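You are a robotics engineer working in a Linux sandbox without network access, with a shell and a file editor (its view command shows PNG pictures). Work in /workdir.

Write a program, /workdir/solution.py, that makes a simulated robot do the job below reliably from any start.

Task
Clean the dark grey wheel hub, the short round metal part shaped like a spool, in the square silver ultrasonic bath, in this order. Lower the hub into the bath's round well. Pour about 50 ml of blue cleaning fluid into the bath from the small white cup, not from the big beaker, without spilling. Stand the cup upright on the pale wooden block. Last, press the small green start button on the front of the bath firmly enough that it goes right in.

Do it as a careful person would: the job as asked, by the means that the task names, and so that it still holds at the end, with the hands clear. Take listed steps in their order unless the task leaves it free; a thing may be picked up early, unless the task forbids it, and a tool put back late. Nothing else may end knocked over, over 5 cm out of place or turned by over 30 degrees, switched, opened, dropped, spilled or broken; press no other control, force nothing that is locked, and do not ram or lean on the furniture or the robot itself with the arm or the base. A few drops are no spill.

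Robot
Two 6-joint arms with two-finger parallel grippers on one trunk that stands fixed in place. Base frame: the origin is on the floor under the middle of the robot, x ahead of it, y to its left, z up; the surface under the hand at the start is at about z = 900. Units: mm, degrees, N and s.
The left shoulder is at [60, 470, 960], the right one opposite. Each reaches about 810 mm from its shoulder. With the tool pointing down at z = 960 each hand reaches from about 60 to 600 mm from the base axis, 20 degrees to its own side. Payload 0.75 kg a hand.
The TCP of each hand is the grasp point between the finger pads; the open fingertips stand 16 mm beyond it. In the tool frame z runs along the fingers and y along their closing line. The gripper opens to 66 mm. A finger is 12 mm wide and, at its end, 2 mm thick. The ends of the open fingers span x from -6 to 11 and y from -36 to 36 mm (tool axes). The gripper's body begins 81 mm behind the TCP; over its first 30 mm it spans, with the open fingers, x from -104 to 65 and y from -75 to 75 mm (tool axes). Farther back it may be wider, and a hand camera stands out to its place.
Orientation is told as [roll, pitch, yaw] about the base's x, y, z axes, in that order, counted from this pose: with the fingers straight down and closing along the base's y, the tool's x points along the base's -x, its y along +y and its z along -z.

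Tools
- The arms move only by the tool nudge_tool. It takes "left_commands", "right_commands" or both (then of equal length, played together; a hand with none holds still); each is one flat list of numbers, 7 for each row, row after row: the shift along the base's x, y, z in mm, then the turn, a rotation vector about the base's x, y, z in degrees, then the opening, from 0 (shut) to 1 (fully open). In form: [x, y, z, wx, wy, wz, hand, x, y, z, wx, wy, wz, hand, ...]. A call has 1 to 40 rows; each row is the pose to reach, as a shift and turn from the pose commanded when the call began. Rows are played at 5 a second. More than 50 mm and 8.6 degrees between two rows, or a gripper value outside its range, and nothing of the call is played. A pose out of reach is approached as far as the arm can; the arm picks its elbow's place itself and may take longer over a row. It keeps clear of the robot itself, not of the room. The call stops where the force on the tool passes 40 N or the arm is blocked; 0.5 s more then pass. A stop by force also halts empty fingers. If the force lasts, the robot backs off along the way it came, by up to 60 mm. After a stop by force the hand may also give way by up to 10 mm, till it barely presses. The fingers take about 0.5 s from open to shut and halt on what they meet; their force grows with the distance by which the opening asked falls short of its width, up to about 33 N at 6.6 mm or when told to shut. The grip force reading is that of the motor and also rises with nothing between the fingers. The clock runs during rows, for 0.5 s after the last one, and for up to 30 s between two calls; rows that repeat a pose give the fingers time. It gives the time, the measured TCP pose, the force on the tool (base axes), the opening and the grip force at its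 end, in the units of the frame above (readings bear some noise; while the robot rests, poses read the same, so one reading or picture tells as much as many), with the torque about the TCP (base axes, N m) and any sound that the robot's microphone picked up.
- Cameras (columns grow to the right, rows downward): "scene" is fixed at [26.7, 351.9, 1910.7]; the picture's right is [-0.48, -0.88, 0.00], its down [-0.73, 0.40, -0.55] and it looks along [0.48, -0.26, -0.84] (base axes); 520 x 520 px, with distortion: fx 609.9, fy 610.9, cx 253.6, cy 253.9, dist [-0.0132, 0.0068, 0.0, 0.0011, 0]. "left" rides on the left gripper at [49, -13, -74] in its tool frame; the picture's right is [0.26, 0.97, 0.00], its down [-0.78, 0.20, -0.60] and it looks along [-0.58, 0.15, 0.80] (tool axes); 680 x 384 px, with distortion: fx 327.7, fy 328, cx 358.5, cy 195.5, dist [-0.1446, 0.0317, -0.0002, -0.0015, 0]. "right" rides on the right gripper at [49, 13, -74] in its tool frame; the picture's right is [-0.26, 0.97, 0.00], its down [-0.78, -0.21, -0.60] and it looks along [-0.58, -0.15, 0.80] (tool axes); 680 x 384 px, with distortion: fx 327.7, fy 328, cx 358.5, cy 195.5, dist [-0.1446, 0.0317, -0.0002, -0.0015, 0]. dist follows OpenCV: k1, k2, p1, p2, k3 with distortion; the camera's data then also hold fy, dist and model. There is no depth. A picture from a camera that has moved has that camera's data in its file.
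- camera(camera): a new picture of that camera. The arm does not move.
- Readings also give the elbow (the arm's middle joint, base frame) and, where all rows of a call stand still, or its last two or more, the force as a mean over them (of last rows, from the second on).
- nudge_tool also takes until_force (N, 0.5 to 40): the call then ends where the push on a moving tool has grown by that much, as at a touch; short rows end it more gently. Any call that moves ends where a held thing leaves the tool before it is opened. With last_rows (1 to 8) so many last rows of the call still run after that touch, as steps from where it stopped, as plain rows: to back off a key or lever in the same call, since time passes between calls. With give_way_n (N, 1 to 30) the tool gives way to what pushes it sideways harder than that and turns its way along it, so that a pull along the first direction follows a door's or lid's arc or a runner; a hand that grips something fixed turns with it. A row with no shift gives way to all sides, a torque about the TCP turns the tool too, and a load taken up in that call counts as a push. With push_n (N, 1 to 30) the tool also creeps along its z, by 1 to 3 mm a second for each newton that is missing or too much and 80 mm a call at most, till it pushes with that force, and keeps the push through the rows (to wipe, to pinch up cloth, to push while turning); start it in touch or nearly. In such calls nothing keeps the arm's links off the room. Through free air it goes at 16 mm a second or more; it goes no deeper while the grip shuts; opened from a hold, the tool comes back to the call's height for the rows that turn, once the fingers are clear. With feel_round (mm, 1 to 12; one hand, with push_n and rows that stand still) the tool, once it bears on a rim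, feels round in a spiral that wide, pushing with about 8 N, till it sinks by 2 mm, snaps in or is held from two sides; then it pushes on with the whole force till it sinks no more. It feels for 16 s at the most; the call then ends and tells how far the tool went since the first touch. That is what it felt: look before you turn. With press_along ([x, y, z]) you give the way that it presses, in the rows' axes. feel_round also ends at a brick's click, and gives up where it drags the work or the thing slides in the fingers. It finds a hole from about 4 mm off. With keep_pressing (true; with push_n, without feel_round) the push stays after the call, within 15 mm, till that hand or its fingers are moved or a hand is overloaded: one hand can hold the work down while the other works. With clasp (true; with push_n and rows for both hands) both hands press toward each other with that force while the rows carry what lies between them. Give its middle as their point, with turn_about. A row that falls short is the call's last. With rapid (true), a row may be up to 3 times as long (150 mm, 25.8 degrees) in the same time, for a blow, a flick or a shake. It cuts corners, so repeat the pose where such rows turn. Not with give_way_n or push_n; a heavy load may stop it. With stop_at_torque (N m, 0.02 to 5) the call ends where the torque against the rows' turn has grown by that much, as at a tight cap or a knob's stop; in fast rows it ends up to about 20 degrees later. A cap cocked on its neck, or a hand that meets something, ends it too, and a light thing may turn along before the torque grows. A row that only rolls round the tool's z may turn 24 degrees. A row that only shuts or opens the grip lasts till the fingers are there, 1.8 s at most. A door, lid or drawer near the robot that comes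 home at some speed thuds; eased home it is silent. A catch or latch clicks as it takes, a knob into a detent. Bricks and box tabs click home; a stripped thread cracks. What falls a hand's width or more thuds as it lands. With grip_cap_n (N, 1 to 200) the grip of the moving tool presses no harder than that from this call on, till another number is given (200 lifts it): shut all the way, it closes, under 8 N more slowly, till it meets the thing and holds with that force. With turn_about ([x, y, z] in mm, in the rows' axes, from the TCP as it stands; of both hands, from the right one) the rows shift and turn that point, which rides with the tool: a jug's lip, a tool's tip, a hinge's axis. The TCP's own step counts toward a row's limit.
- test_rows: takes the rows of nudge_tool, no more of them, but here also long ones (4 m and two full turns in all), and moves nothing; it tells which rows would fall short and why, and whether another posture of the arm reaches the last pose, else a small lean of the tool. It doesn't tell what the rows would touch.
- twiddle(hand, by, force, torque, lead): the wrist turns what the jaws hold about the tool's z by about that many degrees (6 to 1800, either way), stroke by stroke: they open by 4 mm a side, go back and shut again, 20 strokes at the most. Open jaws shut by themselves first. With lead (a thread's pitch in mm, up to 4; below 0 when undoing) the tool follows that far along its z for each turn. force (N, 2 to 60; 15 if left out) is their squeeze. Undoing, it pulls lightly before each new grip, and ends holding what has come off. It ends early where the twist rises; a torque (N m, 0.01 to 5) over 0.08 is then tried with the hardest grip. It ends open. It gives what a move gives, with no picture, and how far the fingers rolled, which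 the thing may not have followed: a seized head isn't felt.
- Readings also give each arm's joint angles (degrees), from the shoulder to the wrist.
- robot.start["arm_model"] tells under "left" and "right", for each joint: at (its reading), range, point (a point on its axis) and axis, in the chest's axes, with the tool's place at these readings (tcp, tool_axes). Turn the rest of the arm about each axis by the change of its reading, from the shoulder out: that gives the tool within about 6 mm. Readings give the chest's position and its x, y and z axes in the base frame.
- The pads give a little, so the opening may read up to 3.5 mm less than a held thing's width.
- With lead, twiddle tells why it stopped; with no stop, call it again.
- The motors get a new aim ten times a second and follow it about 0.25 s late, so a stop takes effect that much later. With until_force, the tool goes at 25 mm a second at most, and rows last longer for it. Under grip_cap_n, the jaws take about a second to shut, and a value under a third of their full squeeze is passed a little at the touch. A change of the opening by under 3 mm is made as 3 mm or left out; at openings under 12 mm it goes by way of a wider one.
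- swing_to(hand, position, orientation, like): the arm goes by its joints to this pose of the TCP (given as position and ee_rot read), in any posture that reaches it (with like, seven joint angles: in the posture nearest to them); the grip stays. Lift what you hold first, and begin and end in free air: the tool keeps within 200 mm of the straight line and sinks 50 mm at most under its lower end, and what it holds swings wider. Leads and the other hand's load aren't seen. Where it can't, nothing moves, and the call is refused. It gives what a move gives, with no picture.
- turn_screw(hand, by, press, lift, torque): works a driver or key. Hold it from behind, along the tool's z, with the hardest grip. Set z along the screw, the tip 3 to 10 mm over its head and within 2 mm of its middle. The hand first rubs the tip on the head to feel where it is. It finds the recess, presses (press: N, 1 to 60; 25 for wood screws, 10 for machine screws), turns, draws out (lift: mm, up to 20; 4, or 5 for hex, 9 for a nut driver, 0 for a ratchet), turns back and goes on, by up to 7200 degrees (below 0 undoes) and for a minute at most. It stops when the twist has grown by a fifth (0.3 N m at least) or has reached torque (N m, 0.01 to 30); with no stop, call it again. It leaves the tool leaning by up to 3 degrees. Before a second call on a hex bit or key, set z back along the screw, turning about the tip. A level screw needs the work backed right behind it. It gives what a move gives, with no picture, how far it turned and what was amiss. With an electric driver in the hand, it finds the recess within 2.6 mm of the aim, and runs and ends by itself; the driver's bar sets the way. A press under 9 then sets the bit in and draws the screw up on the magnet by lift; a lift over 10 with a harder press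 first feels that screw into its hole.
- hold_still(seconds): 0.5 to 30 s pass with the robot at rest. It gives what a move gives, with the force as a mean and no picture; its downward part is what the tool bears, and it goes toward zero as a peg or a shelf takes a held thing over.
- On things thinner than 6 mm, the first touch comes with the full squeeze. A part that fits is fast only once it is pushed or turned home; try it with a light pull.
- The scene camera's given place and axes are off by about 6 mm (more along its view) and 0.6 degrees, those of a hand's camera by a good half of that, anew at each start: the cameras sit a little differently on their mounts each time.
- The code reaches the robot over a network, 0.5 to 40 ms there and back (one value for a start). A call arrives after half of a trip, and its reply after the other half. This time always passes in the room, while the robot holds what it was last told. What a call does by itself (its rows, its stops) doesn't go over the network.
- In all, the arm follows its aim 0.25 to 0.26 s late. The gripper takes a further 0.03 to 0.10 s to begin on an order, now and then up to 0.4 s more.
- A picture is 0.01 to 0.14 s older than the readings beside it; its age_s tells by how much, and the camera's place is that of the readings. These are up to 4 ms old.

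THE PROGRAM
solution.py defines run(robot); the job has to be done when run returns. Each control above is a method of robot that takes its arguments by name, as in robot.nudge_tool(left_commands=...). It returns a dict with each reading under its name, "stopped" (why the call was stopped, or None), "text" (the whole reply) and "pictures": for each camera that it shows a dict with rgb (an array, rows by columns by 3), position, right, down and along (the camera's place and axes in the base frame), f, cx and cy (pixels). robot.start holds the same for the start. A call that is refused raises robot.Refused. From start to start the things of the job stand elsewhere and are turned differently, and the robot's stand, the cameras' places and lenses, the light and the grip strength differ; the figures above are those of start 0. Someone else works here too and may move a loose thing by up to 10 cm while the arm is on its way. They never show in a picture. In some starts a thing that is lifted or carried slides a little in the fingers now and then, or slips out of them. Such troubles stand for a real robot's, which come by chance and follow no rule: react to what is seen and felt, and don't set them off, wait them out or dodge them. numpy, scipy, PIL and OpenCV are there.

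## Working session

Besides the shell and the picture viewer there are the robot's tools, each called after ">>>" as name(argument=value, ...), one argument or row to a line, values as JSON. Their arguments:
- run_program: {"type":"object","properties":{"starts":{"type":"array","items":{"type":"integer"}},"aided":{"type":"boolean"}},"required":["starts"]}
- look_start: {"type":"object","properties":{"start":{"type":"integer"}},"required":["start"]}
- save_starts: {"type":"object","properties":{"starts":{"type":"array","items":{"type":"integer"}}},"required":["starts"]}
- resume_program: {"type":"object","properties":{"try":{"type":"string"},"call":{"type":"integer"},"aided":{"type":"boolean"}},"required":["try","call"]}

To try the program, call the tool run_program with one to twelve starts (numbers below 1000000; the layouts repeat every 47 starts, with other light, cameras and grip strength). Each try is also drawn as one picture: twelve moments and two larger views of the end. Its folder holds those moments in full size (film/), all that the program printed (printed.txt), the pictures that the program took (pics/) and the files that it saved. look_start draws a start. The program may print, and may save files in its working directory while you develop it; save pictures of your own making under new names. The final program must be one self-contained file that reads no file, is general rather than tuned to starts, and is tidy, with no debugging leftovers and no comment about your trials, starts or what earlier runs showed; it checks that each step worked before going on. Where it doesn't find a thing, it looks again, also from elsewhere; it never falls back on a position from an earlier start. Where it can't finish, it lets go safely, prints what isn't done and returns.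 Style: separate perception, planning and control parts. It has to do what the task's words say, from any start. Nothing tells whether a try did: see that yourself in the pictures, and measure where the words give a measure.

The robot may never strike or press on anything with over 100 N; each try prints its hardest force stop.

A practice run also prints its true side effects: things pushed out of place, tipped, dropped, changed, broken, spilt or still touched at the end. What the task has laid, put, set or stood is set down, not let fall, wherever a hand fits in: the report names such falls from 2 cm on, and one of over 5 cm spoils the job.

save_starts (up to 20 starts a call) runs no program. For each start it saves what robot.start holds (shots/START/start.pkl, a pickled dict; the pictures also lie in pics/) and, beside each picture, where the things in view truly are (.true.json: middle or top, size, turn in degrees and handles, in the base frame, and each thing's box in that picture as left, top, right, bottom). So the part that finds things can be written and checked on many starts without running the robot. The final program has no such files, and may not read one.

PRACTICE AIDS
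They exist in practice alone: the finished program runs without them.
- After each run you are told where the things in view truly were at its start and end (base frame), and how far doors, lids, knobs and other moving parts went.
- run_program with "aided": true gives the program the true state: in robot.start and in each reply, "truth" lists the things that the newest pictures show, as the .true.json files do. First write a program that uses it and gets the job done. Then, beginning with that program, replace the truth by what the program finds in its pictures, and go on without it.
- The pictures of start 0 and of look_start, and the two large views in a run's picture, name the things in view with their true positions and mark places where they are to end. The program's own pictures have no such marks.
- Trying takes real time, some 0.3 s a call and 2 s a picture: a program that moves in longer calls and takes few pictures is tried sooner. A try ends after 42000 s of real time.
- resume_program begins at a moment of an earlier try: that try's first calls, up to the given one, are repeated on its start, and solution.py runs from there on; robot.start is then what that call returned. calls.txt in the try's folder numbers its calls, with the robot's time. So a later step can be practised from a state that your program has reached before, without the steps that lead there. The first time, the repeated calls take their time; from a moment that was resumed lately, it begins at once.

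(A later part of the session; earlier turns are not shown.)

```bash
cd /workdir && wc -l src/* && ls dev runs | head -150 && cat runs/024_start13/out.txt | tail -80
```

```text
  116 src/a_head.py
  489 src/b_percep.py
  559 src/c_plan.py
  233 src/d_control.py
  496 src/e_job.py
 1893 total
dev:
base.py
build.py
cal_bath.py
dbg.py
devlib.py
dry.py
e1.py
e2.py
e3.py
fine.py
fl.py
fl2.py
force.py
fric.py
held.py
kchk.py
kin.py
leads.py
m1.py
m2.py
m3.py
m4.py
m5.py
mk.sh
mont.py
mv.py
mvs.py
rows.py
scn.py
show.py
slides.py
sub.py
t2.py
t3.py
t_held.py
t_held2.py
t_low.py
t_plan.py
t_press.py
t_scene.py
t_well.py
top.py
vis.py
x_calm.py
x_hub.py
x_ik.py
x_pour.py
x_press.py
x_stop.py
x_watch.py
zoom.py

runs:
003_start0
004_start0
005_start0
006_start0
007_start0
008_start0
009_start0
010_start0
010_start1
010_start2
010_start3
011_start1
011_start2
012_start2
013_start2
014_start0
014_start2
015_start1
015_start2
016_start1
016_start4
016_start5
016_start6
016_start7
017_start1
017_start2
017_start3
018_start0
018_start1
018_start4
018_start5
018_start6
018_start7
019_start7
020_start1
020_start6
021_start10
021_start11
021_start12
021_start13
021_start4
021_start6
021_start8
021_start9
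022_start14
022_start15
022_start16
022_start17
022_start22
022_start4
022_start6
022_start9
023_start0
023_start15
023_start2
023_start22
023_start26
023_start34
023_start6
023_start7
024_start13
024_start19
024_start20
024_start21
024_start23
024_start24
024_start27
024_start28
024_start30
024_start35
024_start36
024_start53
width 31.3 33.0
 p17 left hub held at [351.9 163.5 922.2] lean 1.4 sup 0.89 view 0.76 true [357.0, 166.0, 945.0] err [-5. -3.  0.]
     grip [-2.6  2.7 63.8] tilt 35.9 width 31.3 t 53.4 pinch 8.292682926829269
  low way [array([465., 186., 987.])]
 p18 left hub held at [468.4 182.8 926.1] lean 0.6 sup 0.85 view 0.76 true [472.0, 186.0, 948.0] err [-4. -3.  1.]
     grip [-2.6  2.8 63.8] tilt 35.7 width 31.3 t 55.8 pinch 8.048780487804878
 p19 left hub held at [ 644.2  125.3 1073. ] lean 11.7 sup 0.88 view 0.76 true [646.0, 132.0, 1094.0] err [-2. -7.  9.]
     grip [-2.9  3.  63.6] tilt 35.7 width 31.3 t 60.5 pinch 8.048780487804878
 p20 right bath check at [639.9 128.6 899. ] lean 0.1 sup 0.80 view 0.98 true [643.0, 134.0, 970.0] err [-3. -5. -1.]
  lower 10.0 [ 2.4 -3.6  2.3] 65.2
 p21 left hub held at [621.5  94.  975.9] lean 0.8 sup 0.82 view 0.77 true [626.0, 99.0, 996.0] err [-5. -5.  2.]
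     grip [-3.2  3.2 63.7] tilt 36.7 width 31.3 t 65.2 pinch 7.804878048780488
 p22 left hub  at [623.3  95.7 974.8] lean 0.8 sup 0.88 view 1.00 true [627.0, 101.0, 996.0] err [-4. -5.  1.]
     offsets [-0.  -0.2 -0.2 -1.5  1.4  0.8] now [621.3  97.5 973. ] 0.3 doubt [ 0.4  0.3  0.9  0.6  0.6 20. ]
 p23 left block  at [ 490.3 -145.7  900.1] lean 1.3 sup 0.94 view 0.95 true [497.0, -145.0, 917.0] err [-7. -1.  0.]
     offsets [ 0.  -0.2 -0.2 -1.9  1.3  0.3] now [ 488.4 -147.5  900. ] 0.5 doubt [0.3 0.3 0.7 0.5 0.7 0.3]
 p24 right block note at [ 505.6 -157.5  891.1] lean 0.2 sup 0.88 view 1.00 true [497.0, -145.0, 917.0] err [  9. -13.  -9.]
 p25 left bath  at [635.5 128.6 898.7] lean 0.9 sup 0.67 view 0.83 true [643.0, 134.0, 970.0] err [-7. -5. -1.]
     offsets [ 0.  -0.1 -0.2 -1.5  0.8  0.4] now [639.3 127.4 900.9] 0.3 doubt [0.2 0.4 0.4 0.4 0.2 0.2]
 p26 right bath note at [663.1 110.4 886.2] lean 1.7 sup 0.83 view 1.00 true [643.0, 134.0, 970.0] err [ 20. -24. -14.]
 p27 left cup  at [440.7  11.2 902.5] lean 0.6 sup 0.95 view 1.00 true [446.0, 16.0, 935.0] err [-5. -5.  2.]
  fluid 96.45948349349452
     offsets [ 0.  -0.1 -0.1 -1.6  1.   0.3] now [439.7  13.  900.7] 0.2 doubt [ 0.2  0.2  0.5  0.5  0.5 20. ]
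 p28 left cup  at [439.5  13.1 900.7] lean 0.3 sup 0.98 view 1.00 true [446.0, 16.0, 935.0] err [-7. -3.  1.]
  fluid 96.77329141098988
     offsets [ 0.  -0.  -0.1 -1.5  1.   0.3] now [439.6  13.  900.3] 0.2 doubt [ 0.2  0.2  0.4  1.   0.9 20. ]
 p29 left cup  at [440.8  12.8 900.9] lean 0.3 sup 0.96 view 0.73 true [446.0, 16.0, 935.0] err [-5. -3.  1.]
  fluid 98.07459990703326
     offsets [ 0.  -0.  -0.1 -1.6  1.1  0.4] now [440.4  13.4 900.2] 0.1 doubt [ 0.1  0.1  0.3  0.3  0.3 20. ]
  off [-1.7  1.3 -0.5]
 p30 left cup  at [439.7  13.3 900.1] lean 1.3 sup 0.50 view 0.62 true [446.0, 16.0, 935.0] err [-6. -3.  0.]
  fluid 96.78536267855566
     offsets [ 0.   0.1 -0.2 -1.1  0.8  0.4] now [440.9  11.9 900.4] 0.9 doubt [ 0.1  0.2  0.3  0.4  0.3 19.9]
  off [-1.8 -0.   0.2]
 p31 left cup  at [435.7  13.6 900.6] lean 10.1 sup 0.70 view 0.54 true [446.0, 16.0, 935.0] err [-10.  -2.   1.]
  fluid 93.859326393911
     offsets [-0.   0.2 -0.3 -0.9  0.5  0.5] now [436.1  12.5 900.7] 9.9 doubt [ 0.2  0.2  0.3  1.4  0.7 17.4]
  off [-3.5  0.7 -5.3]
width 59.1 14.8
 p32 left cup held at [438.   15.1 924.7] lean 8.9 sup 0.83 view 0.53 true [446.0, 17.0, 960.0] err [-8. -2.  1.]
     grip [-5.6  3.  26.2] tilt 52.5 width 59.1 t 99.7 pinch 0.0
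 p33 left cup held at [438.   15.1 924.6] lean 8.8 sup 0.83 view 0.53 true [446.0, 17.0, 960.0] err [-8. -2.  1.]
     grip [-5.6  3.  26.2] tilt 52.5 width 59.1 t 99.7 pinch 0.0
  fluid 93.3 cup lean 8.8 ('true', 1)
CHECKPOINT pour call 77 t 99.7
 p34 left cup held at [ 597.1  118.5 1070.1] lean 3.0 sup 0.77 view 0.56 true [604.0, 126.0, 1104.0] err [-7. -8.  8.]
     grip [-3.9  3.3 26.7] tilt 54.5 width 59.1 t 106.1 pinch 0.0
  fluid 97.9 cup lean 3.0 ('true', 9)
 p35 right bath check at [639.6 125.8 900.9] lean 0.0 sup 0.81 view 0.95 true [643.0, 134.0, 970.0] err [-3. -8.  1.]
 p36 right block check at [ 487.5 -148.4  900.8] lean 0.0 sup 0.90 view 1.00 true [497.0, -145.0, 917.0] err [-10.  -3.   1.]
 p37 left cup held at [ 617.2   92.8 1059.6] lean 25.3 sup 0.77 view 0.39 true [632.0, 109.0, 1089.0] err [-15. -16.  21.]
     grip [-6.   3.5 26.4] tilt 52.1 width 59.1 t 111.0 pinch 0.0
  cup lean 25.3 ('true', 22)
POUR t 111.0 V 97.9 last 61.2
 p38 left cup held at [ 492.9 -149.   968.3] lean 11.9 sup 0.92 view 0.39 true [495.0, -141.0, 1003.0] err [-2. -8.  9.]
     grip [-6.1  3.7 27.8] tilt 43.2 width 58.9 t 120.6 pinch 0.0
  fluid 68.1 cup lean 11.9 ('true', 11)
LEFT 68.1 poured 29.7 t 120.6
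 p39 left cup held at [ 617.   111.3 1070.2] lean 0.4 sup 0.96 view 0.39 true [622.0, 117.0, 1103.0] err [-5. -6.  3.]
     grip [-6.1  3.7 27.8] tilt 43.2 width 58.9 t 133.7 pinch 0.0
  fluid 70.1 cup lean 0.4 ('true', 1)
 p40 right bath check at [639.7 126.2 900.7] lean 0.1 sup 0.79 view 0.95 true [643.0, 134.0, 970.0] err [-3. -8.  1.]
 p41 right block check at [ 487.5 -148.4  900.5] lean 0.0 sup 0.91 view 1.00 true [497.0, -145.0, 917.0] err [-10.  -3.   1.]
 p42 left cup held at [ 639.6   82.1 1061. ] lean 36.2 sup 0.91 view 0.39 true [649.0, 108.0, 1088.0] err [ -9. -26.  30.]
     grip [-6.1  3.7 27.8] tilt 43.2 width 58.9 t 142.4 pinch 0.0
  cup lean 36.2 ('true', 37)
POUR t 142.4 V 70.1 last 61.2
 p43 left cup held at [ 473.4 -118.3  977. ] lean 2.9 sup 0.96 view 0.39 true [480.0, -114.0, 1012.0] err [-7. -4.  2.]
     grip [-6.1  3.7 27.8] tilt 43.2 width 58.9 t 150.4 pinch 0.0
  fluid 48.4 cup lean 2.9 ('true', 3)
LEFT 48.4 poured 49.5 t 150.4
 p44 right block check at [ 487.6 -147.8  899.8] lean 0.2 sup 0.66 view 0.88 true [497.0, -145.0, 917.0] err [-9. -3. -0.]
 p44 right block search at [ 487.6 -147.8  899.7] lean 0.1 sup 0.66 view 0.88 true [497.0, -145.0, 917.0] err [-9. -3. -0.]
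  lower 10.0 [ 2.1 -4.9  0.4] 152.6
 p45 right cup stands at [ 473.9 -125.6  937. ] lean 0.1 sup 0.87 view 1.00 true [485.0, -120.0, 969.0] err [-11.  -6.   3.]
 p46 left bath  at [641.6 129.9 899.3] lean 1.6 sup 0.88 view 0.84 true [643.0, 134.0, 970.0] err [-1. -4. -1.]
     offsets [ 0.   0.  -0.5 -0.7  1.1 -0.4] now [644.  131.  902.3] 1.1 doubt [0.8 0.9 1.  0.2 0.6 0.5]
PRESS 7.0 [ 1.7 -0.8 -7.6] ['click'] [-17.7, 13.7, 2.6] t 163.8
The hub is in the bath, the fluid poured, the cup on the block and the bath started.
DONE t 165.3
```

```bash
cd /workdir && cat src/e_job.py
```

```text
# ----------------------------------------------------------------------------
# Control: looking
# ----------------------------------------------------------------------------

LOOSE_AREA, BATH_AREA = ((170.0, -330.0), (660.0, 620.0)), ((450.0, -150.0), (830.0, 550.0))
WATCH_SPREAD = (50, 50, 3, 1, 1, 20)


def area_of(shape):
    return BATH_AREA if shape is BATH else LOOSE_AREA


class HandCamera:
    def __init__(self, robot, arm, things):
        self.robot, self.arm, self.things = robot, arm, things
        view = View(robot.start["pictures"][arm.side])
        self.mount = true_mount(view, arm.tool, arm.width) or arm.tool.inverse() @ view.pose

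    def view(self):
        reply, tool = self.robot.camera(camera=self.arm.side), self.arm.tool
        view = View(reply["pictures"][self.arm.side])
        view.pose = tool @ self.mount
        hide_fingers(view, tool, self.arm.width)
        dev_pic(self.arm, self.arm.side, reply, view, "")  # DEV
        return view


class Eyes(HandCamera):
    """The working hand's camera; each look at a standing thing also corrects the arm's readings."""

    def __init__(self, robot, arm, things):
        super().__init__(robot, arm, things)
        self.offsets = {}

    def look(self, shape, view=None, around=130.0, height=BENCH_Z):
        """Finds a standing thing near where it was last seen; tells whether it is there."""
        view, believed = view or self.view(), self.things[shape].upright(shape.pivot)
        sighting = locate(view, shape, believed.shifted(UP * (height - believed.at[2])), around, HAND_SPREAD)
        dev_fit(shape, sighting)  # DEV
        if sighting.support < SEEN or sighting.in_view < 0.25:
            return False
        if shape is CUP: print("  fluid", measure_fluid(view, sighting.pose))  # DEV
        calibration, seen = self.arm.calibration, self.arm.tool.inverse() @ sighting.pose
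        noise = np.hypot([0.6, 0.6, 1.0 + length(seen.at) / 60], sighting.doubt[[4, 3, 2]])
        calibration.learn(self.arm.q, seen, height, noise)
        pose = self.arm.tool @ seen
        self.things[shape] = pose.upright(shape.pivot) if pose.lean > 2.0 else pose
        self.offsets[shape] = calibration.offsets
        print("     offsets", calibration.offsets.round(1), "now", pose.at.round(1), round(pose.lean, 1), "doubt", sighting.doubt.round(1))  # DEV
        return True

    def recall(self, shape):
        """Goes back to the corrections that held where this thing was last looked at."""
        self.arm.calibration.offsets = self.offsets[shape]

    def held(self, shape, grip, view):
        """The tool in the frame of the thing that it holds; None if the picture is unclear."""
        sighting = locate_held(view, shape, self.arm.tool, grip)
        dev_fit(shape, sighting, "held")  # DEV
        return sighting.pose.inverse() @ self.arm.tool if sighting.support > SEEN else None


class Watch(HandCamera):
    """The idle hand's camera, which stands still and tells whether things have been moved."""

    def __init__(self, robot, arm, things):
        super().__init__(robot, arm, things)
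        self.noted = {}

    def park(self):
        """Turns the camera to the bath and the block, and the bench round them."""
        kinematics, offsets = self.arm.kinematics, np.arange(-90, 91, 30)
        groups = [self.things[shape].place(lattice(offsets, offsets, heights))
                  for shape, heights in ((BATH, (40, 140)), (BLOCK, (20, 100))) if shape in self.things]
        self.arm.swing(kinematics.inverse(plan_watch(kinematics, self.view(), self.mount, groups)))
        self.noted = {}

    def note(self, shape):
        """Keeps where this camera is as judged by a thing that the working hand has just looked at."""
        view, believed = self.view(), self.things[shape].upright(shape.pivot)
        yaws = [bearing_of(believed.axes[:, 0]) + turned for turned in (-5, 0, 5)]
        sighting = locate(view, shape, believed, 70.0, (50, 50, 20, 3, 3, 6), yaws)
        dev_fit(shape, sighting, "note")  # DEV
        self.noted.pop(shape, None)
        if sighting.support > SEEN:
            self.noted[shape] = believed @ sighting.pose.inverse() @ view.pose, sighting.support

    def view_by(self, shape, hidden):
        view = self.view()
        view.pose = self.noted[shape][0]
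        for points in hidden:
            view.hide(points)
        dev_pose(view)  # DEV
        return view

    def moved(self, shape, hidden):
        """Tells whether a noted thing now stands elsewhere, and takes up its new place."""
        if shape not in self.noted:
            return False
        view, believed, support = self.view_by(shape, hidden), self.things[shape].upright(shape.pivot), self.noted[shape][1]
        sighting = refine(view, shape, believed, WATCH_SPREAD, 4)
        dev_fit(shape, sighting, "check")  # DEV
        if sighting.support < 0.85 * support:
            found = search(view, shape, believed.at[:2] - 120, believed.at[:2] + 120, [BENCH_Z], WATCH_SPREAD)
            dev_fit(shape, found, "search")  # DEV
            if found.support > max(sighting.support + 0.1, SEEN) and found.in_view > 0.3:
                sighting = found
        if sighting.support < SEEN or length((sighting.pose.at - believed.at)[:2]) < 6:
            return False
        self.things[shape] = standing(*sighting.pose.at[:2], believed.at[2], bearing_of(sighting.pose.axes[:, 0]))
        return True

    def sees_cup_on_block(self):
        if BLOCK not in self.noted:
            return False
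        sighting = refine(self.view_by(BLOCK, []), CUP, self.things[CUP].upright(), (15, 15, 3, 2, 2, 1), 8)
        dev_fit(CUP, sighting, "stands")  # DEV
        return sighting.support > SEEN and on_block(self.things[BLOCK], sighting.pose)


def on_block(block, cup):
    x, y, z = block.upright(BLOCK.pivot).local(cup.at)
    return cup.lean < 8 and abs(z - BLOCK_HEIGHT) < 12 and np.all(np.abs([x, y]) < BLOCK_HALF - 12)


# ----------------------------------------------------------------------------
# Control: the steps of the job
# ----------------------------------------------------------------------------

DOSE, DOSE_SHORTFALL = 50.0, 12.0
POUR_LAG = 5.5  # ml that a brisk pour leaves in the cup beyond what it keeps at rest
POUR_RATE, POUR_MARGIN = 35.0, 16.0
BRISK = 3.0
HUB_FORCE, CUP_FORCE = 200.0, 16.0
FIRM_PINCH, LEAST_PINCH = 7.8, 6.0  # mm of the bearing between the fingers
DOWNWARD_VIEWS, ROLLED_VIEWS = (5, 15, -5, 25, 35), (45, 55, 65, 75, 35)


def required(plan, what):
    if plan is None:
        raise Setback("there is no way to " + what)
    return plan


class Job:
    def __init__(self, robot):
        self.robot, self.things = robot, {}
        self.arm = Arm(robot, "left")
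        self.kinematics = self.arm.kinematics
        self.eyes, self.watch = Eyes(robot, self.arm, self.things), Watch(robot, Arm(robot, "right"), self.things)
        self.side = 1  # to which side of the arm's plane the hand swings when it holds the cup
        self.held = self.grip = self.grip_width = self.taken_from = None
        self.full = self.volume = self.ending = None

    # Finding things

    def survey(self, shapes):
        """Finds things roughly with the scene camera, with the arm out of its sight lines."""
        aside = self.kinematics.swung(self.arm.home, 45.0)
        if self.things:
            self.arm.travel(aside, HUB_TRAVEL_Z)
        else:
            self.arm.swing(self.kinematics.inverse(aside))
        reply = self.robot.camera(camera="scene")
        view = View(reply["pictures"]["scene"])
        dev_pic(self.arm, "scene", reply, view, "")  # DEV
        for shape in shapes:
            sighting = search(view, shape, *area_of(shape), [BENCH_Z], SCENE_SPREAD)
            dev_fit(shape, sighting)  # DEV
            self.things.pop(shape, None)
            if sighting.support > SEEN - 0.05:
                self.things[shape] = sighting.pose

    def sweep(self, shape):
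        """Seeks a thing all over the bench with the hand's camera."""
        (low, high), sightings = np.array(area_of(shape)), []
        for share in (0.75, 0.5, 0.25):
            point = np.array([(low[0] + high[0]) / 2, low[1] + share * (high[1] - low[1]), BENCH_Z])
            pose = plan_view(self.kinematics, self.eyes.mount, self.things, point, 380, DOWNWARD_VIEWS)
            if pose:
                self.arm.travel(pose, HUB_TRAVEL_Z)
                sightings.append(search(self.eyes.view(), shape, np.maximum(point[:2] - 260, low),
                                        np.minimum(point[:2] + 260, high), BENCH_Z + np.array([0, -18, 18]), HAND_SPREAD))
                dev_fit(shape, sightings[-1], "sweep")  # DEV
        if sightings and best_seen(sightings).support > SEEN:
            self.things[shape] = best_seen(sightings).pose

    def visit(self, shape, distance, side=0, height=BENCH_Z):
        """Looks at a thing from close by; tells whether it is there."""
        point, mount = self.things[shape].place(shape.pivot * 0.7), self.eyes.mount
        pose = (side and plan_view(self.kinematics, mount, self.things, point, distance, ROLLED_VIEWS, side)
                or plan_view(self.kinematics, mount, self.things, point, distance, DOWNWARD_VIEWS))
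        if pose:
            self.arm.travel(pose, TRAVEL_Z)
        return bool(pose) and self.eyes.look(shape, height=height)

    def find(self, shape, distance, side=0):
        """Visits a thing; if it is not where it was, seeks it from above and then all over the bench."""
        for seek in (None, lambda: self.survey([shape]), lambda: self.sweep(shape)):
            if seek:
                seek()
            if shape in self.things and self.visit(shape, distance, side):
                return
        raise Setback("the %s is nowhere to be seen" % shape.name)

    def confirm(self, shape):
        """Looks at the thing that the hand is closing in on; it must not have gone from its place."""
        former = self.things[shape]
        if not self.eyes.look(shape, around=20.0) or length((self.things[shape].at - former.at)[:2]) > 12:
            raise Setback("the %s is no longer where it was" % shape.name)

    def in_the_way(self):
        """What the working hand and its load hide from the watching camera."""
        tool = self.arm.tool
        return [hand_points(tool, self.arm.width), (tool @ self.grip.inverse()).place(CUP_BODY if self.held is CUP else HUB_BODY)]

    # Taking and letting go

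    def take(self, shape, force, width):
        """Shuts the fingers on a thing and lifts it."""
        arm = self.arm
        arm.grip(force)
        print("width", arm.width, arm.reply["left_grasp_force"])  # DEV
        if abs(arm.width - width) > 5:
            raise Setback("the fingers have missed the " + shape.name)
        self.held, self.taken_from = shape, (self.things[shape].at, bearing_of(arm.tool.axes[:, 2]))
        self.grip, self.grip_width = self.things.pop(shape).inverse() @ arm.tool, arm.width
        arm.move(arm.tool.shifted(30 * UP), pace=0.6)
        self.check_grip()

    def check_grip(self):
        """Sees how the held thing sits now; if the picture is unclear, the fingers must not have felt it slide."""
        if self.arm.width < 20:
            raise Setback("the %s has slipped out" % self.held.name)
        view = self.eyes.view()
        grip = self.eyes.held(self.held, self.grip, view)
        if grip:
            self.grip, self.grip_width = grip, self.arm.width
        elif abs(self.arm.width - self.grip_width) > 1.0:
            raise Setback("the %s has slid in the fingers" % self.held.name)
        print("     grip", self.grip.at.round(1), "tilt %.1f" % (180 - self.grip.lean), "width", self.arm.width, "t", self.arm.reply["t"], "pinch", pinched_height(self.grip))  # DEV
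        return view

    def release(self, opening):
        """The motion that lets go of the thing where it stands."""
        self.things[self.held], self.held = self.arm.tool @ self.grip.inverse(), None
        return Motion(self.arm).relax().fingers(opening, 1)

    def let_go(self):
        """Sets down what the hand still holds where it was taken from, and draws the hand back."""
        arm = self.arm
        if self.held and arm.width > 20:
            self.eyes.recall(self.held)
            spot, heading = self.taken_from
            for _ in range(2):
                arm.travel(turned_to(self.grip, heading).shifted(spot + 25 * UP), HUB_TRAVEL_Z, within=3.0)
                self.grip = self.eyes.held(self.held, self.grip, self.eyes.view()) or self.grip
            arm.lower(turned_to(self.grip, heading).shifted(spot))
            arm.perform(self.release(FULL_OPENING), free=False)
        self.held = None
        motion = Motion(arm).fingers(FULL_OPENING, 1)
        arm.perform(motion.through(withdrawn(self.kinematics, arm.tool)) if arm.tool.at[2] < TRAVEL_Z else motion)

    # The steps

    def look_round(self):
        self.survey([BATH, HUB, CUP, BLOCK, BEAKER])
        self.find(BATH, 400)
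        if not self.succeeds(lambda: self.find(BEAKER, 280)):
            self.things.pop(BEAKER, None)
        self.watch.park()

    def take_hub(self, tilt):
        arm, things = self.arm, self.things
        self.find(HUB, 220)
        if CUP in things and not self.eyes.look(CUP):
            self.survey([CUP, BEAKER])
            self.find(HUB, 220)
        grip = hub_grip(required(plan_hub_grip(self.kinematics, things, tilt), "reach the hub"), tilt)
        arm.move(backed(on(things[HUB], grip), 45, 15), within=3.0)
        self.confirm(HUB)
        arm.opening = HUB_OPENING
        arm.move(backed(on(things[HUB], grip), 0, 15), within=1.5)
        self.confirm(HUB)
        for _ in range(5):
            arm.move(backed(on(things[HUB], grip), 0, 7), within=1.3)
            arm.move(backed(on(things[HUB], grip), 0, -2.5), free=False)
            self.confirm(HUB)
            print("  off", (about_z(-bearing_of(grip.axes[:, 2])) @ (arm.tool.at - on(things[HUB], grip).at)).round(1), "pinch", pinched_height(things[HUB].inverse() @ arm.tool))  # DEV
            if pinched_height(things[HUB].inverse() @ arm.tool) > FIRM_PINCH:
                break
        self.take(HUB, HUB_FORCE, 2 * BEARING_RADIUS - 1)
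        if pinched_height(self.grip) < LEAST_PINCH:
            raise Setback("the hub sits badly in the fingers")

    def way_into_well(self, grip):
        return required(plan_well(self.kinematics, self.things[BATH], grip, self.side)[1], "reach into the well")

    def lower_hub(self):
        arm, things = self.arm, self.things
        if self.taken_from and self.sees_hub_in_well():
            return
        if CUP in things:
            self.side = (plan_cup_grip(self.kinematics, things) or (0, 1))[1]
        tilt = required(plan_hub_tilt(self.kinematics, things[BATH], self.side), "reach into the well")
        over = self.way_into_well(hub_grip(0, tilt))[0]
        arm.travel(over.shifted(25 * UP - 110 * self.kinematics.outward(over.at)), HUB_TRAVEL_Z)
        if not self.eyes.look(BATH):
            self.find(BATH, 400)
        self.watch.note(BATH)
        self.take_hub(tilt)
        self.eyes.recall(BATH)
        low_way = plan_low_carry(self.kinematics, things, arm.tool, self.grip) if {CUP, BEAKER} <= set(things) else []
        print("  low way", [p.at.round(0) for p in low_way])  # DEV
        if low_way:
            arm.move(*low_way)
            self.check_grip()
        for _ in range(3):
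            arm.travel(self.way_into_well(self.grip)[0], HUB_TRAVEL_Z, pace=1.8)
            self.check_grip()
            if not self.watch.moved(BATH, self.in_the_way()):
                break
        way = self.way_into_well(self.grip)
        arm.move(*way[:-1], pace=0.8, slack=20.0)
        if not arm.lower(way[-1]):
            arm.move(*way[-2::-1], pace=0.8, slack=20.0)
            raise Setback("the well's floor does not bear the hub")
        self.check_grip()
        arm.perform(self.release(HUB_OPENING + 4), free=False)
        arm.move(*way[-2:1:-1], way[0], pace=0.8, slack=20.0)
        arm.opening = FULL_OPENING
        if not self.sees_hub_in_well():
            raise Setback("the hub is not to be seen in the well")

    def sees_hub_in_well(self):
        floor = self.things[BATH].upright().shifted(WELL_FLOOR_Z * UP)
        if HUB not in self.things or length(self.things[HUB].at - floor.at) > WELL_FLOOR_RADIUS:
            self.things[HUB] = floor
        if any(self.visit(HUB, distance, side, floor.at[2]) for distance, side in ((240, self.side), (260, 0))):
            return length(self.things[HUB].at - floor.at) < WELL_FLOOR_RADIUS
        del self.things[HUB]
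        return False

    def take_cup(self):
        arm, things = self.arm, self.things
        self.find(BLOCK, 220, self.side)
        self.watch.note(BLOCK)
        self.find(BATH, 260, self.side)
        self.watch.note(BATH)
        self.find(CUP, 200, self.side)
        heading, self.side = required(plan_cup_grip(self.kinematics, things, (self.side, -self.side)), "reach the cup")
        grip = cup_grip(heading)
        required(plan_ending(self.kinematics, things, grip, self.side), "reach the block and the button")
        arm.travel(backed(on(things[CUP], grip), 20, 70), TRAVEL_Z, within=3.0)
        self.confirm(CUP)
        for back, up, within in ((50, 20, 2.0), (30, 0, 1.2), (0, 0, 1.2)):
            arm.move(backed(on(things[CUP], grip), back, up), within=within, pace=0.5)
            self.confirm(CUP)
            print("  off", (backed(on(things[CUP], grip), back, up).local(arm.tool.at)).round(1))  # DEV
        self.take(CUP, CUP_FORCE, 2 * CUP_FOOT_RADIUS + 2)

    def gauge(self):
        """Measures the fluid in the held cup."""
        view = self.check_grip()
        self.volume = required(measure_fluid(view, self.arm.tool @ self.grip.inverse()), "see the fluid")
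        print("  fluid", round(self.volume, 1), "cup lean", round((self.arm.tool @ self.grip.inverse()).lean, 1), dev_true("cup", "tilt"))  # DEV

    def aim_pour(self, dose):
        """Brings the cup over the well and tips it till the fluid nears its lip; gives the pour."""
        arm, kinematics = self.arm, self.kinematics
        self.eyes.recall(BATH)
        for _ in range(3):
            first, last = tilt_keeping(self.volume), tilt_keeping(self.volume - dose - POUR_LAG)
            tilts = [first - POUR_MARGIN, first - 3, (first + last) / 2, last + 1]
            pour = required(plan_pour(kinematics, self.things, self.grip, self.side, tilts), "pour into the well")
            arm.travel(before_pour(kinematics, pour), TRAVEL_Z, pace=0.9)
            self.gauge()
            slid = length(self.grip.at - pour.grip.at) + abs(self.grip.lean - pour.grip.lean)
            if not self.watch.moved(BATH, self.in_the_way()) and slid < 5:
                break
        self.plan_ending()
        arm.move(replace(pour, grip=self.grip).tool(tilt_keeping(self.volume) - POUR_MARGIN), within=3.0, pace=0.5, slack=35.0)
        self.check_grip()
        print("  cup lean", round((self.arm.tool @ self.grip.inverse()).lean, 1), dev_true("cup", "tilt"))  # DEV
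        return Pour(arm.tool, self.grip, self.side)

    def plan_ending(self):
        """Plans beforehand what follows the pour, so that the filled bath is started without delay."""
        self.watch.moved(BLOCK, self.in_the_way())
        self.ending = required(plan_ending(self.kinematics, self.things, self.grip, self.side), "reach the block and the button")

    def stand_poses(self):
        return stand_poses(self.kinematics, self.grip, self.ending.spot, self.ending.heading)

    def pour(self):
        arm, kinematics = self.arm, self.kinematics
        self.take_cup()
        self.gauge()
        dev_checkpoint(self, "pour")  # DEV
        for _ in range(3):
            pour = self.aim_pour(DOSE - (self.full - self.volume if self.full else 0.0))
            self.full = self.full or self.volume
            last = tilt_keeping(self.full - DOSE - POUR_LAG)
            over = required(self.stand_poses(), "reach the block")[0]
            say("POUR t", arm.reply["t"], "V %.1f last %.1f" % (self.volume, last))  # DEV
            last = dev_last(tilt_keeping(self.volume) - POUR_MARGIN, last)  # DEV
            way = route(kinematics, arm.tool, over, TRAVEL_Z)
            motion = Motion(arm).relax().roll(pour.tool(last), POUR_RATE).hold(3).through(way[0], pace=BRISK, slack=TRAVEL_SLACK)
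            self.eyes.recall(BLOCK)
            arm.move(*way[1:], pace=BRISK, slack=TRAVEL_SLACK, after=motion)
            self.gauge()
            say("LEFT %.1f poured %.1f" % (self.volume, self.full - self.volume), "t", arm.reply["t"])  # DEV
            if DEV_DRY: return  # DEV
            if self.full - self.volume > DOSE - DOSE_SHORTFALL or self.volume < 5:
                return
        raise Setback("too little has been poured")

    def stand_cup(self):
        arm, kinematics = self.arm, self.kinematics
        if not self.held:
            self.take_cup()
        for _ in range(4):
            poses = not self.watch.moved(BLOCK, self.in_the_way()) and self.stand_poses()
            if poses and length((arm.tool.at - poses[0].at)[:2]) < 25:
                break
            self.plan_ending()
            self.eyes.recall(BLOCK)
            arm.travel(self.stand_poses()[0], TRAVEL_Z)
            self.check_grip()
        else:
            raise Setback("the cup does not come over the block")
        if not arm.lower(poses[1], pace=1.0):
            raise Setback("the block does not bear the cup")
        arm.move(withdrawn(kinematics, arm.tool), pace=1.5, slack=30.0, after=self.release(FULL_OPENING))
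        self.eyes.recall(BATH)
        arm.travel(before_button(self.things[BATH].upright(), self.ending.press), TRAVEL_Z - 30, pace=BRISK)
        if not self.watch.sees_cup_on_block() and not (self.visit(CUP, 220, 0, BENCH_Z + BLOCK_HEIGHT)
                                                       and on_block(self.things[BLOCK], self.things[CUP])):
            raise Setback("the cup is not seen standing on the block")

    def press_button(self):
        arm, things, axes = self.arm, self.things, self.ending.press
        for _ in range(3):
            ready = before_button(things[BATH].upright(), axes)
            if length(arm.tool.at - ready.at) > 25:
                arm.travel(ready, TRAVEL_Z)
            if not self.eyes.look(BATH, around=20.0):
                self.find(BATH, 400)
                axes = required(plan_press(self.kinematics, things)[1], "reach the button")
            elif length(arm.tool.at - before_button(things[BATH], axes).at) < 30:
                break
        else:
            raise Setback("the button is not to be seen")
        bath, arm.sounds = things[BATH], []
        motion = Motion(arm).fingers(0.0).through(press_pose(bath, axes, -14.0), pace=1.0)
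        for depth in (7.0, 11.0, 15.0, 19.0):
            arm.perform(motion.through(press_pose(bath, axes, depth), pace=0.6), free=False, grip_cap_n=200.0)
            say("PRESS", depth, bath.local(arm.tool.at).round(1) - bath.local(press_pose(bath, axes).at).round(1), arm.sounds, arm.reply["left_force"], "t", arm.reply["t"])  # DEV
            motion = Motion(arm)
            if any("click" in sound for sound in arm.sounds):
                break
        arm.perform(motion.through(press_pose(bath, axes, depth + 2.5)).through(before_button(bath, axes), pace=1.5))
        if not any("click" in sound for sound in arm.sounds):
            raise Setback("the button has not clicked")

    def succeeds(self, action):
        try:
            action()
        except Setback as setback:
            print("Setback:", setback)
            say("SETBACK", self.arm.reply["t"], setback)  # DEV
            return False
        return True

    def attempt(self, step, tries):
        """Tries a step till it works; after a setback the hand lets go and draws back."""
        for _ in range(tries):
            if self.succeeds(step):
                return True
            if not any(self.succeeds(self.let_go) for _ in range(3)):
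                break
        return False


def run(robot):
    job = Job(robot)
    steps = [("find the bath", job.look_round, 2), ("lower the hub into the well", job.lower_hub, 5),
             ("pour the fluid", job.pour, 4), ("stand the cup on the block", job.stand_cup, 2),
             ("press the start button", job.press_button, 3)]
    for done, (_, step, tries) in enumerate(steps):
        if not job.attempt(step, tries):
            print("Not done:", "; ".join(name for name, _, _ in steps[done:]))
            say("NOT DONE", steps[done][0])  # DEV
            return
    print("The hub is in the bath, the fluid poured, the cup on the block and the bath started.")
    say("DONE t", job.arm.reply["t"])  # DEV
```

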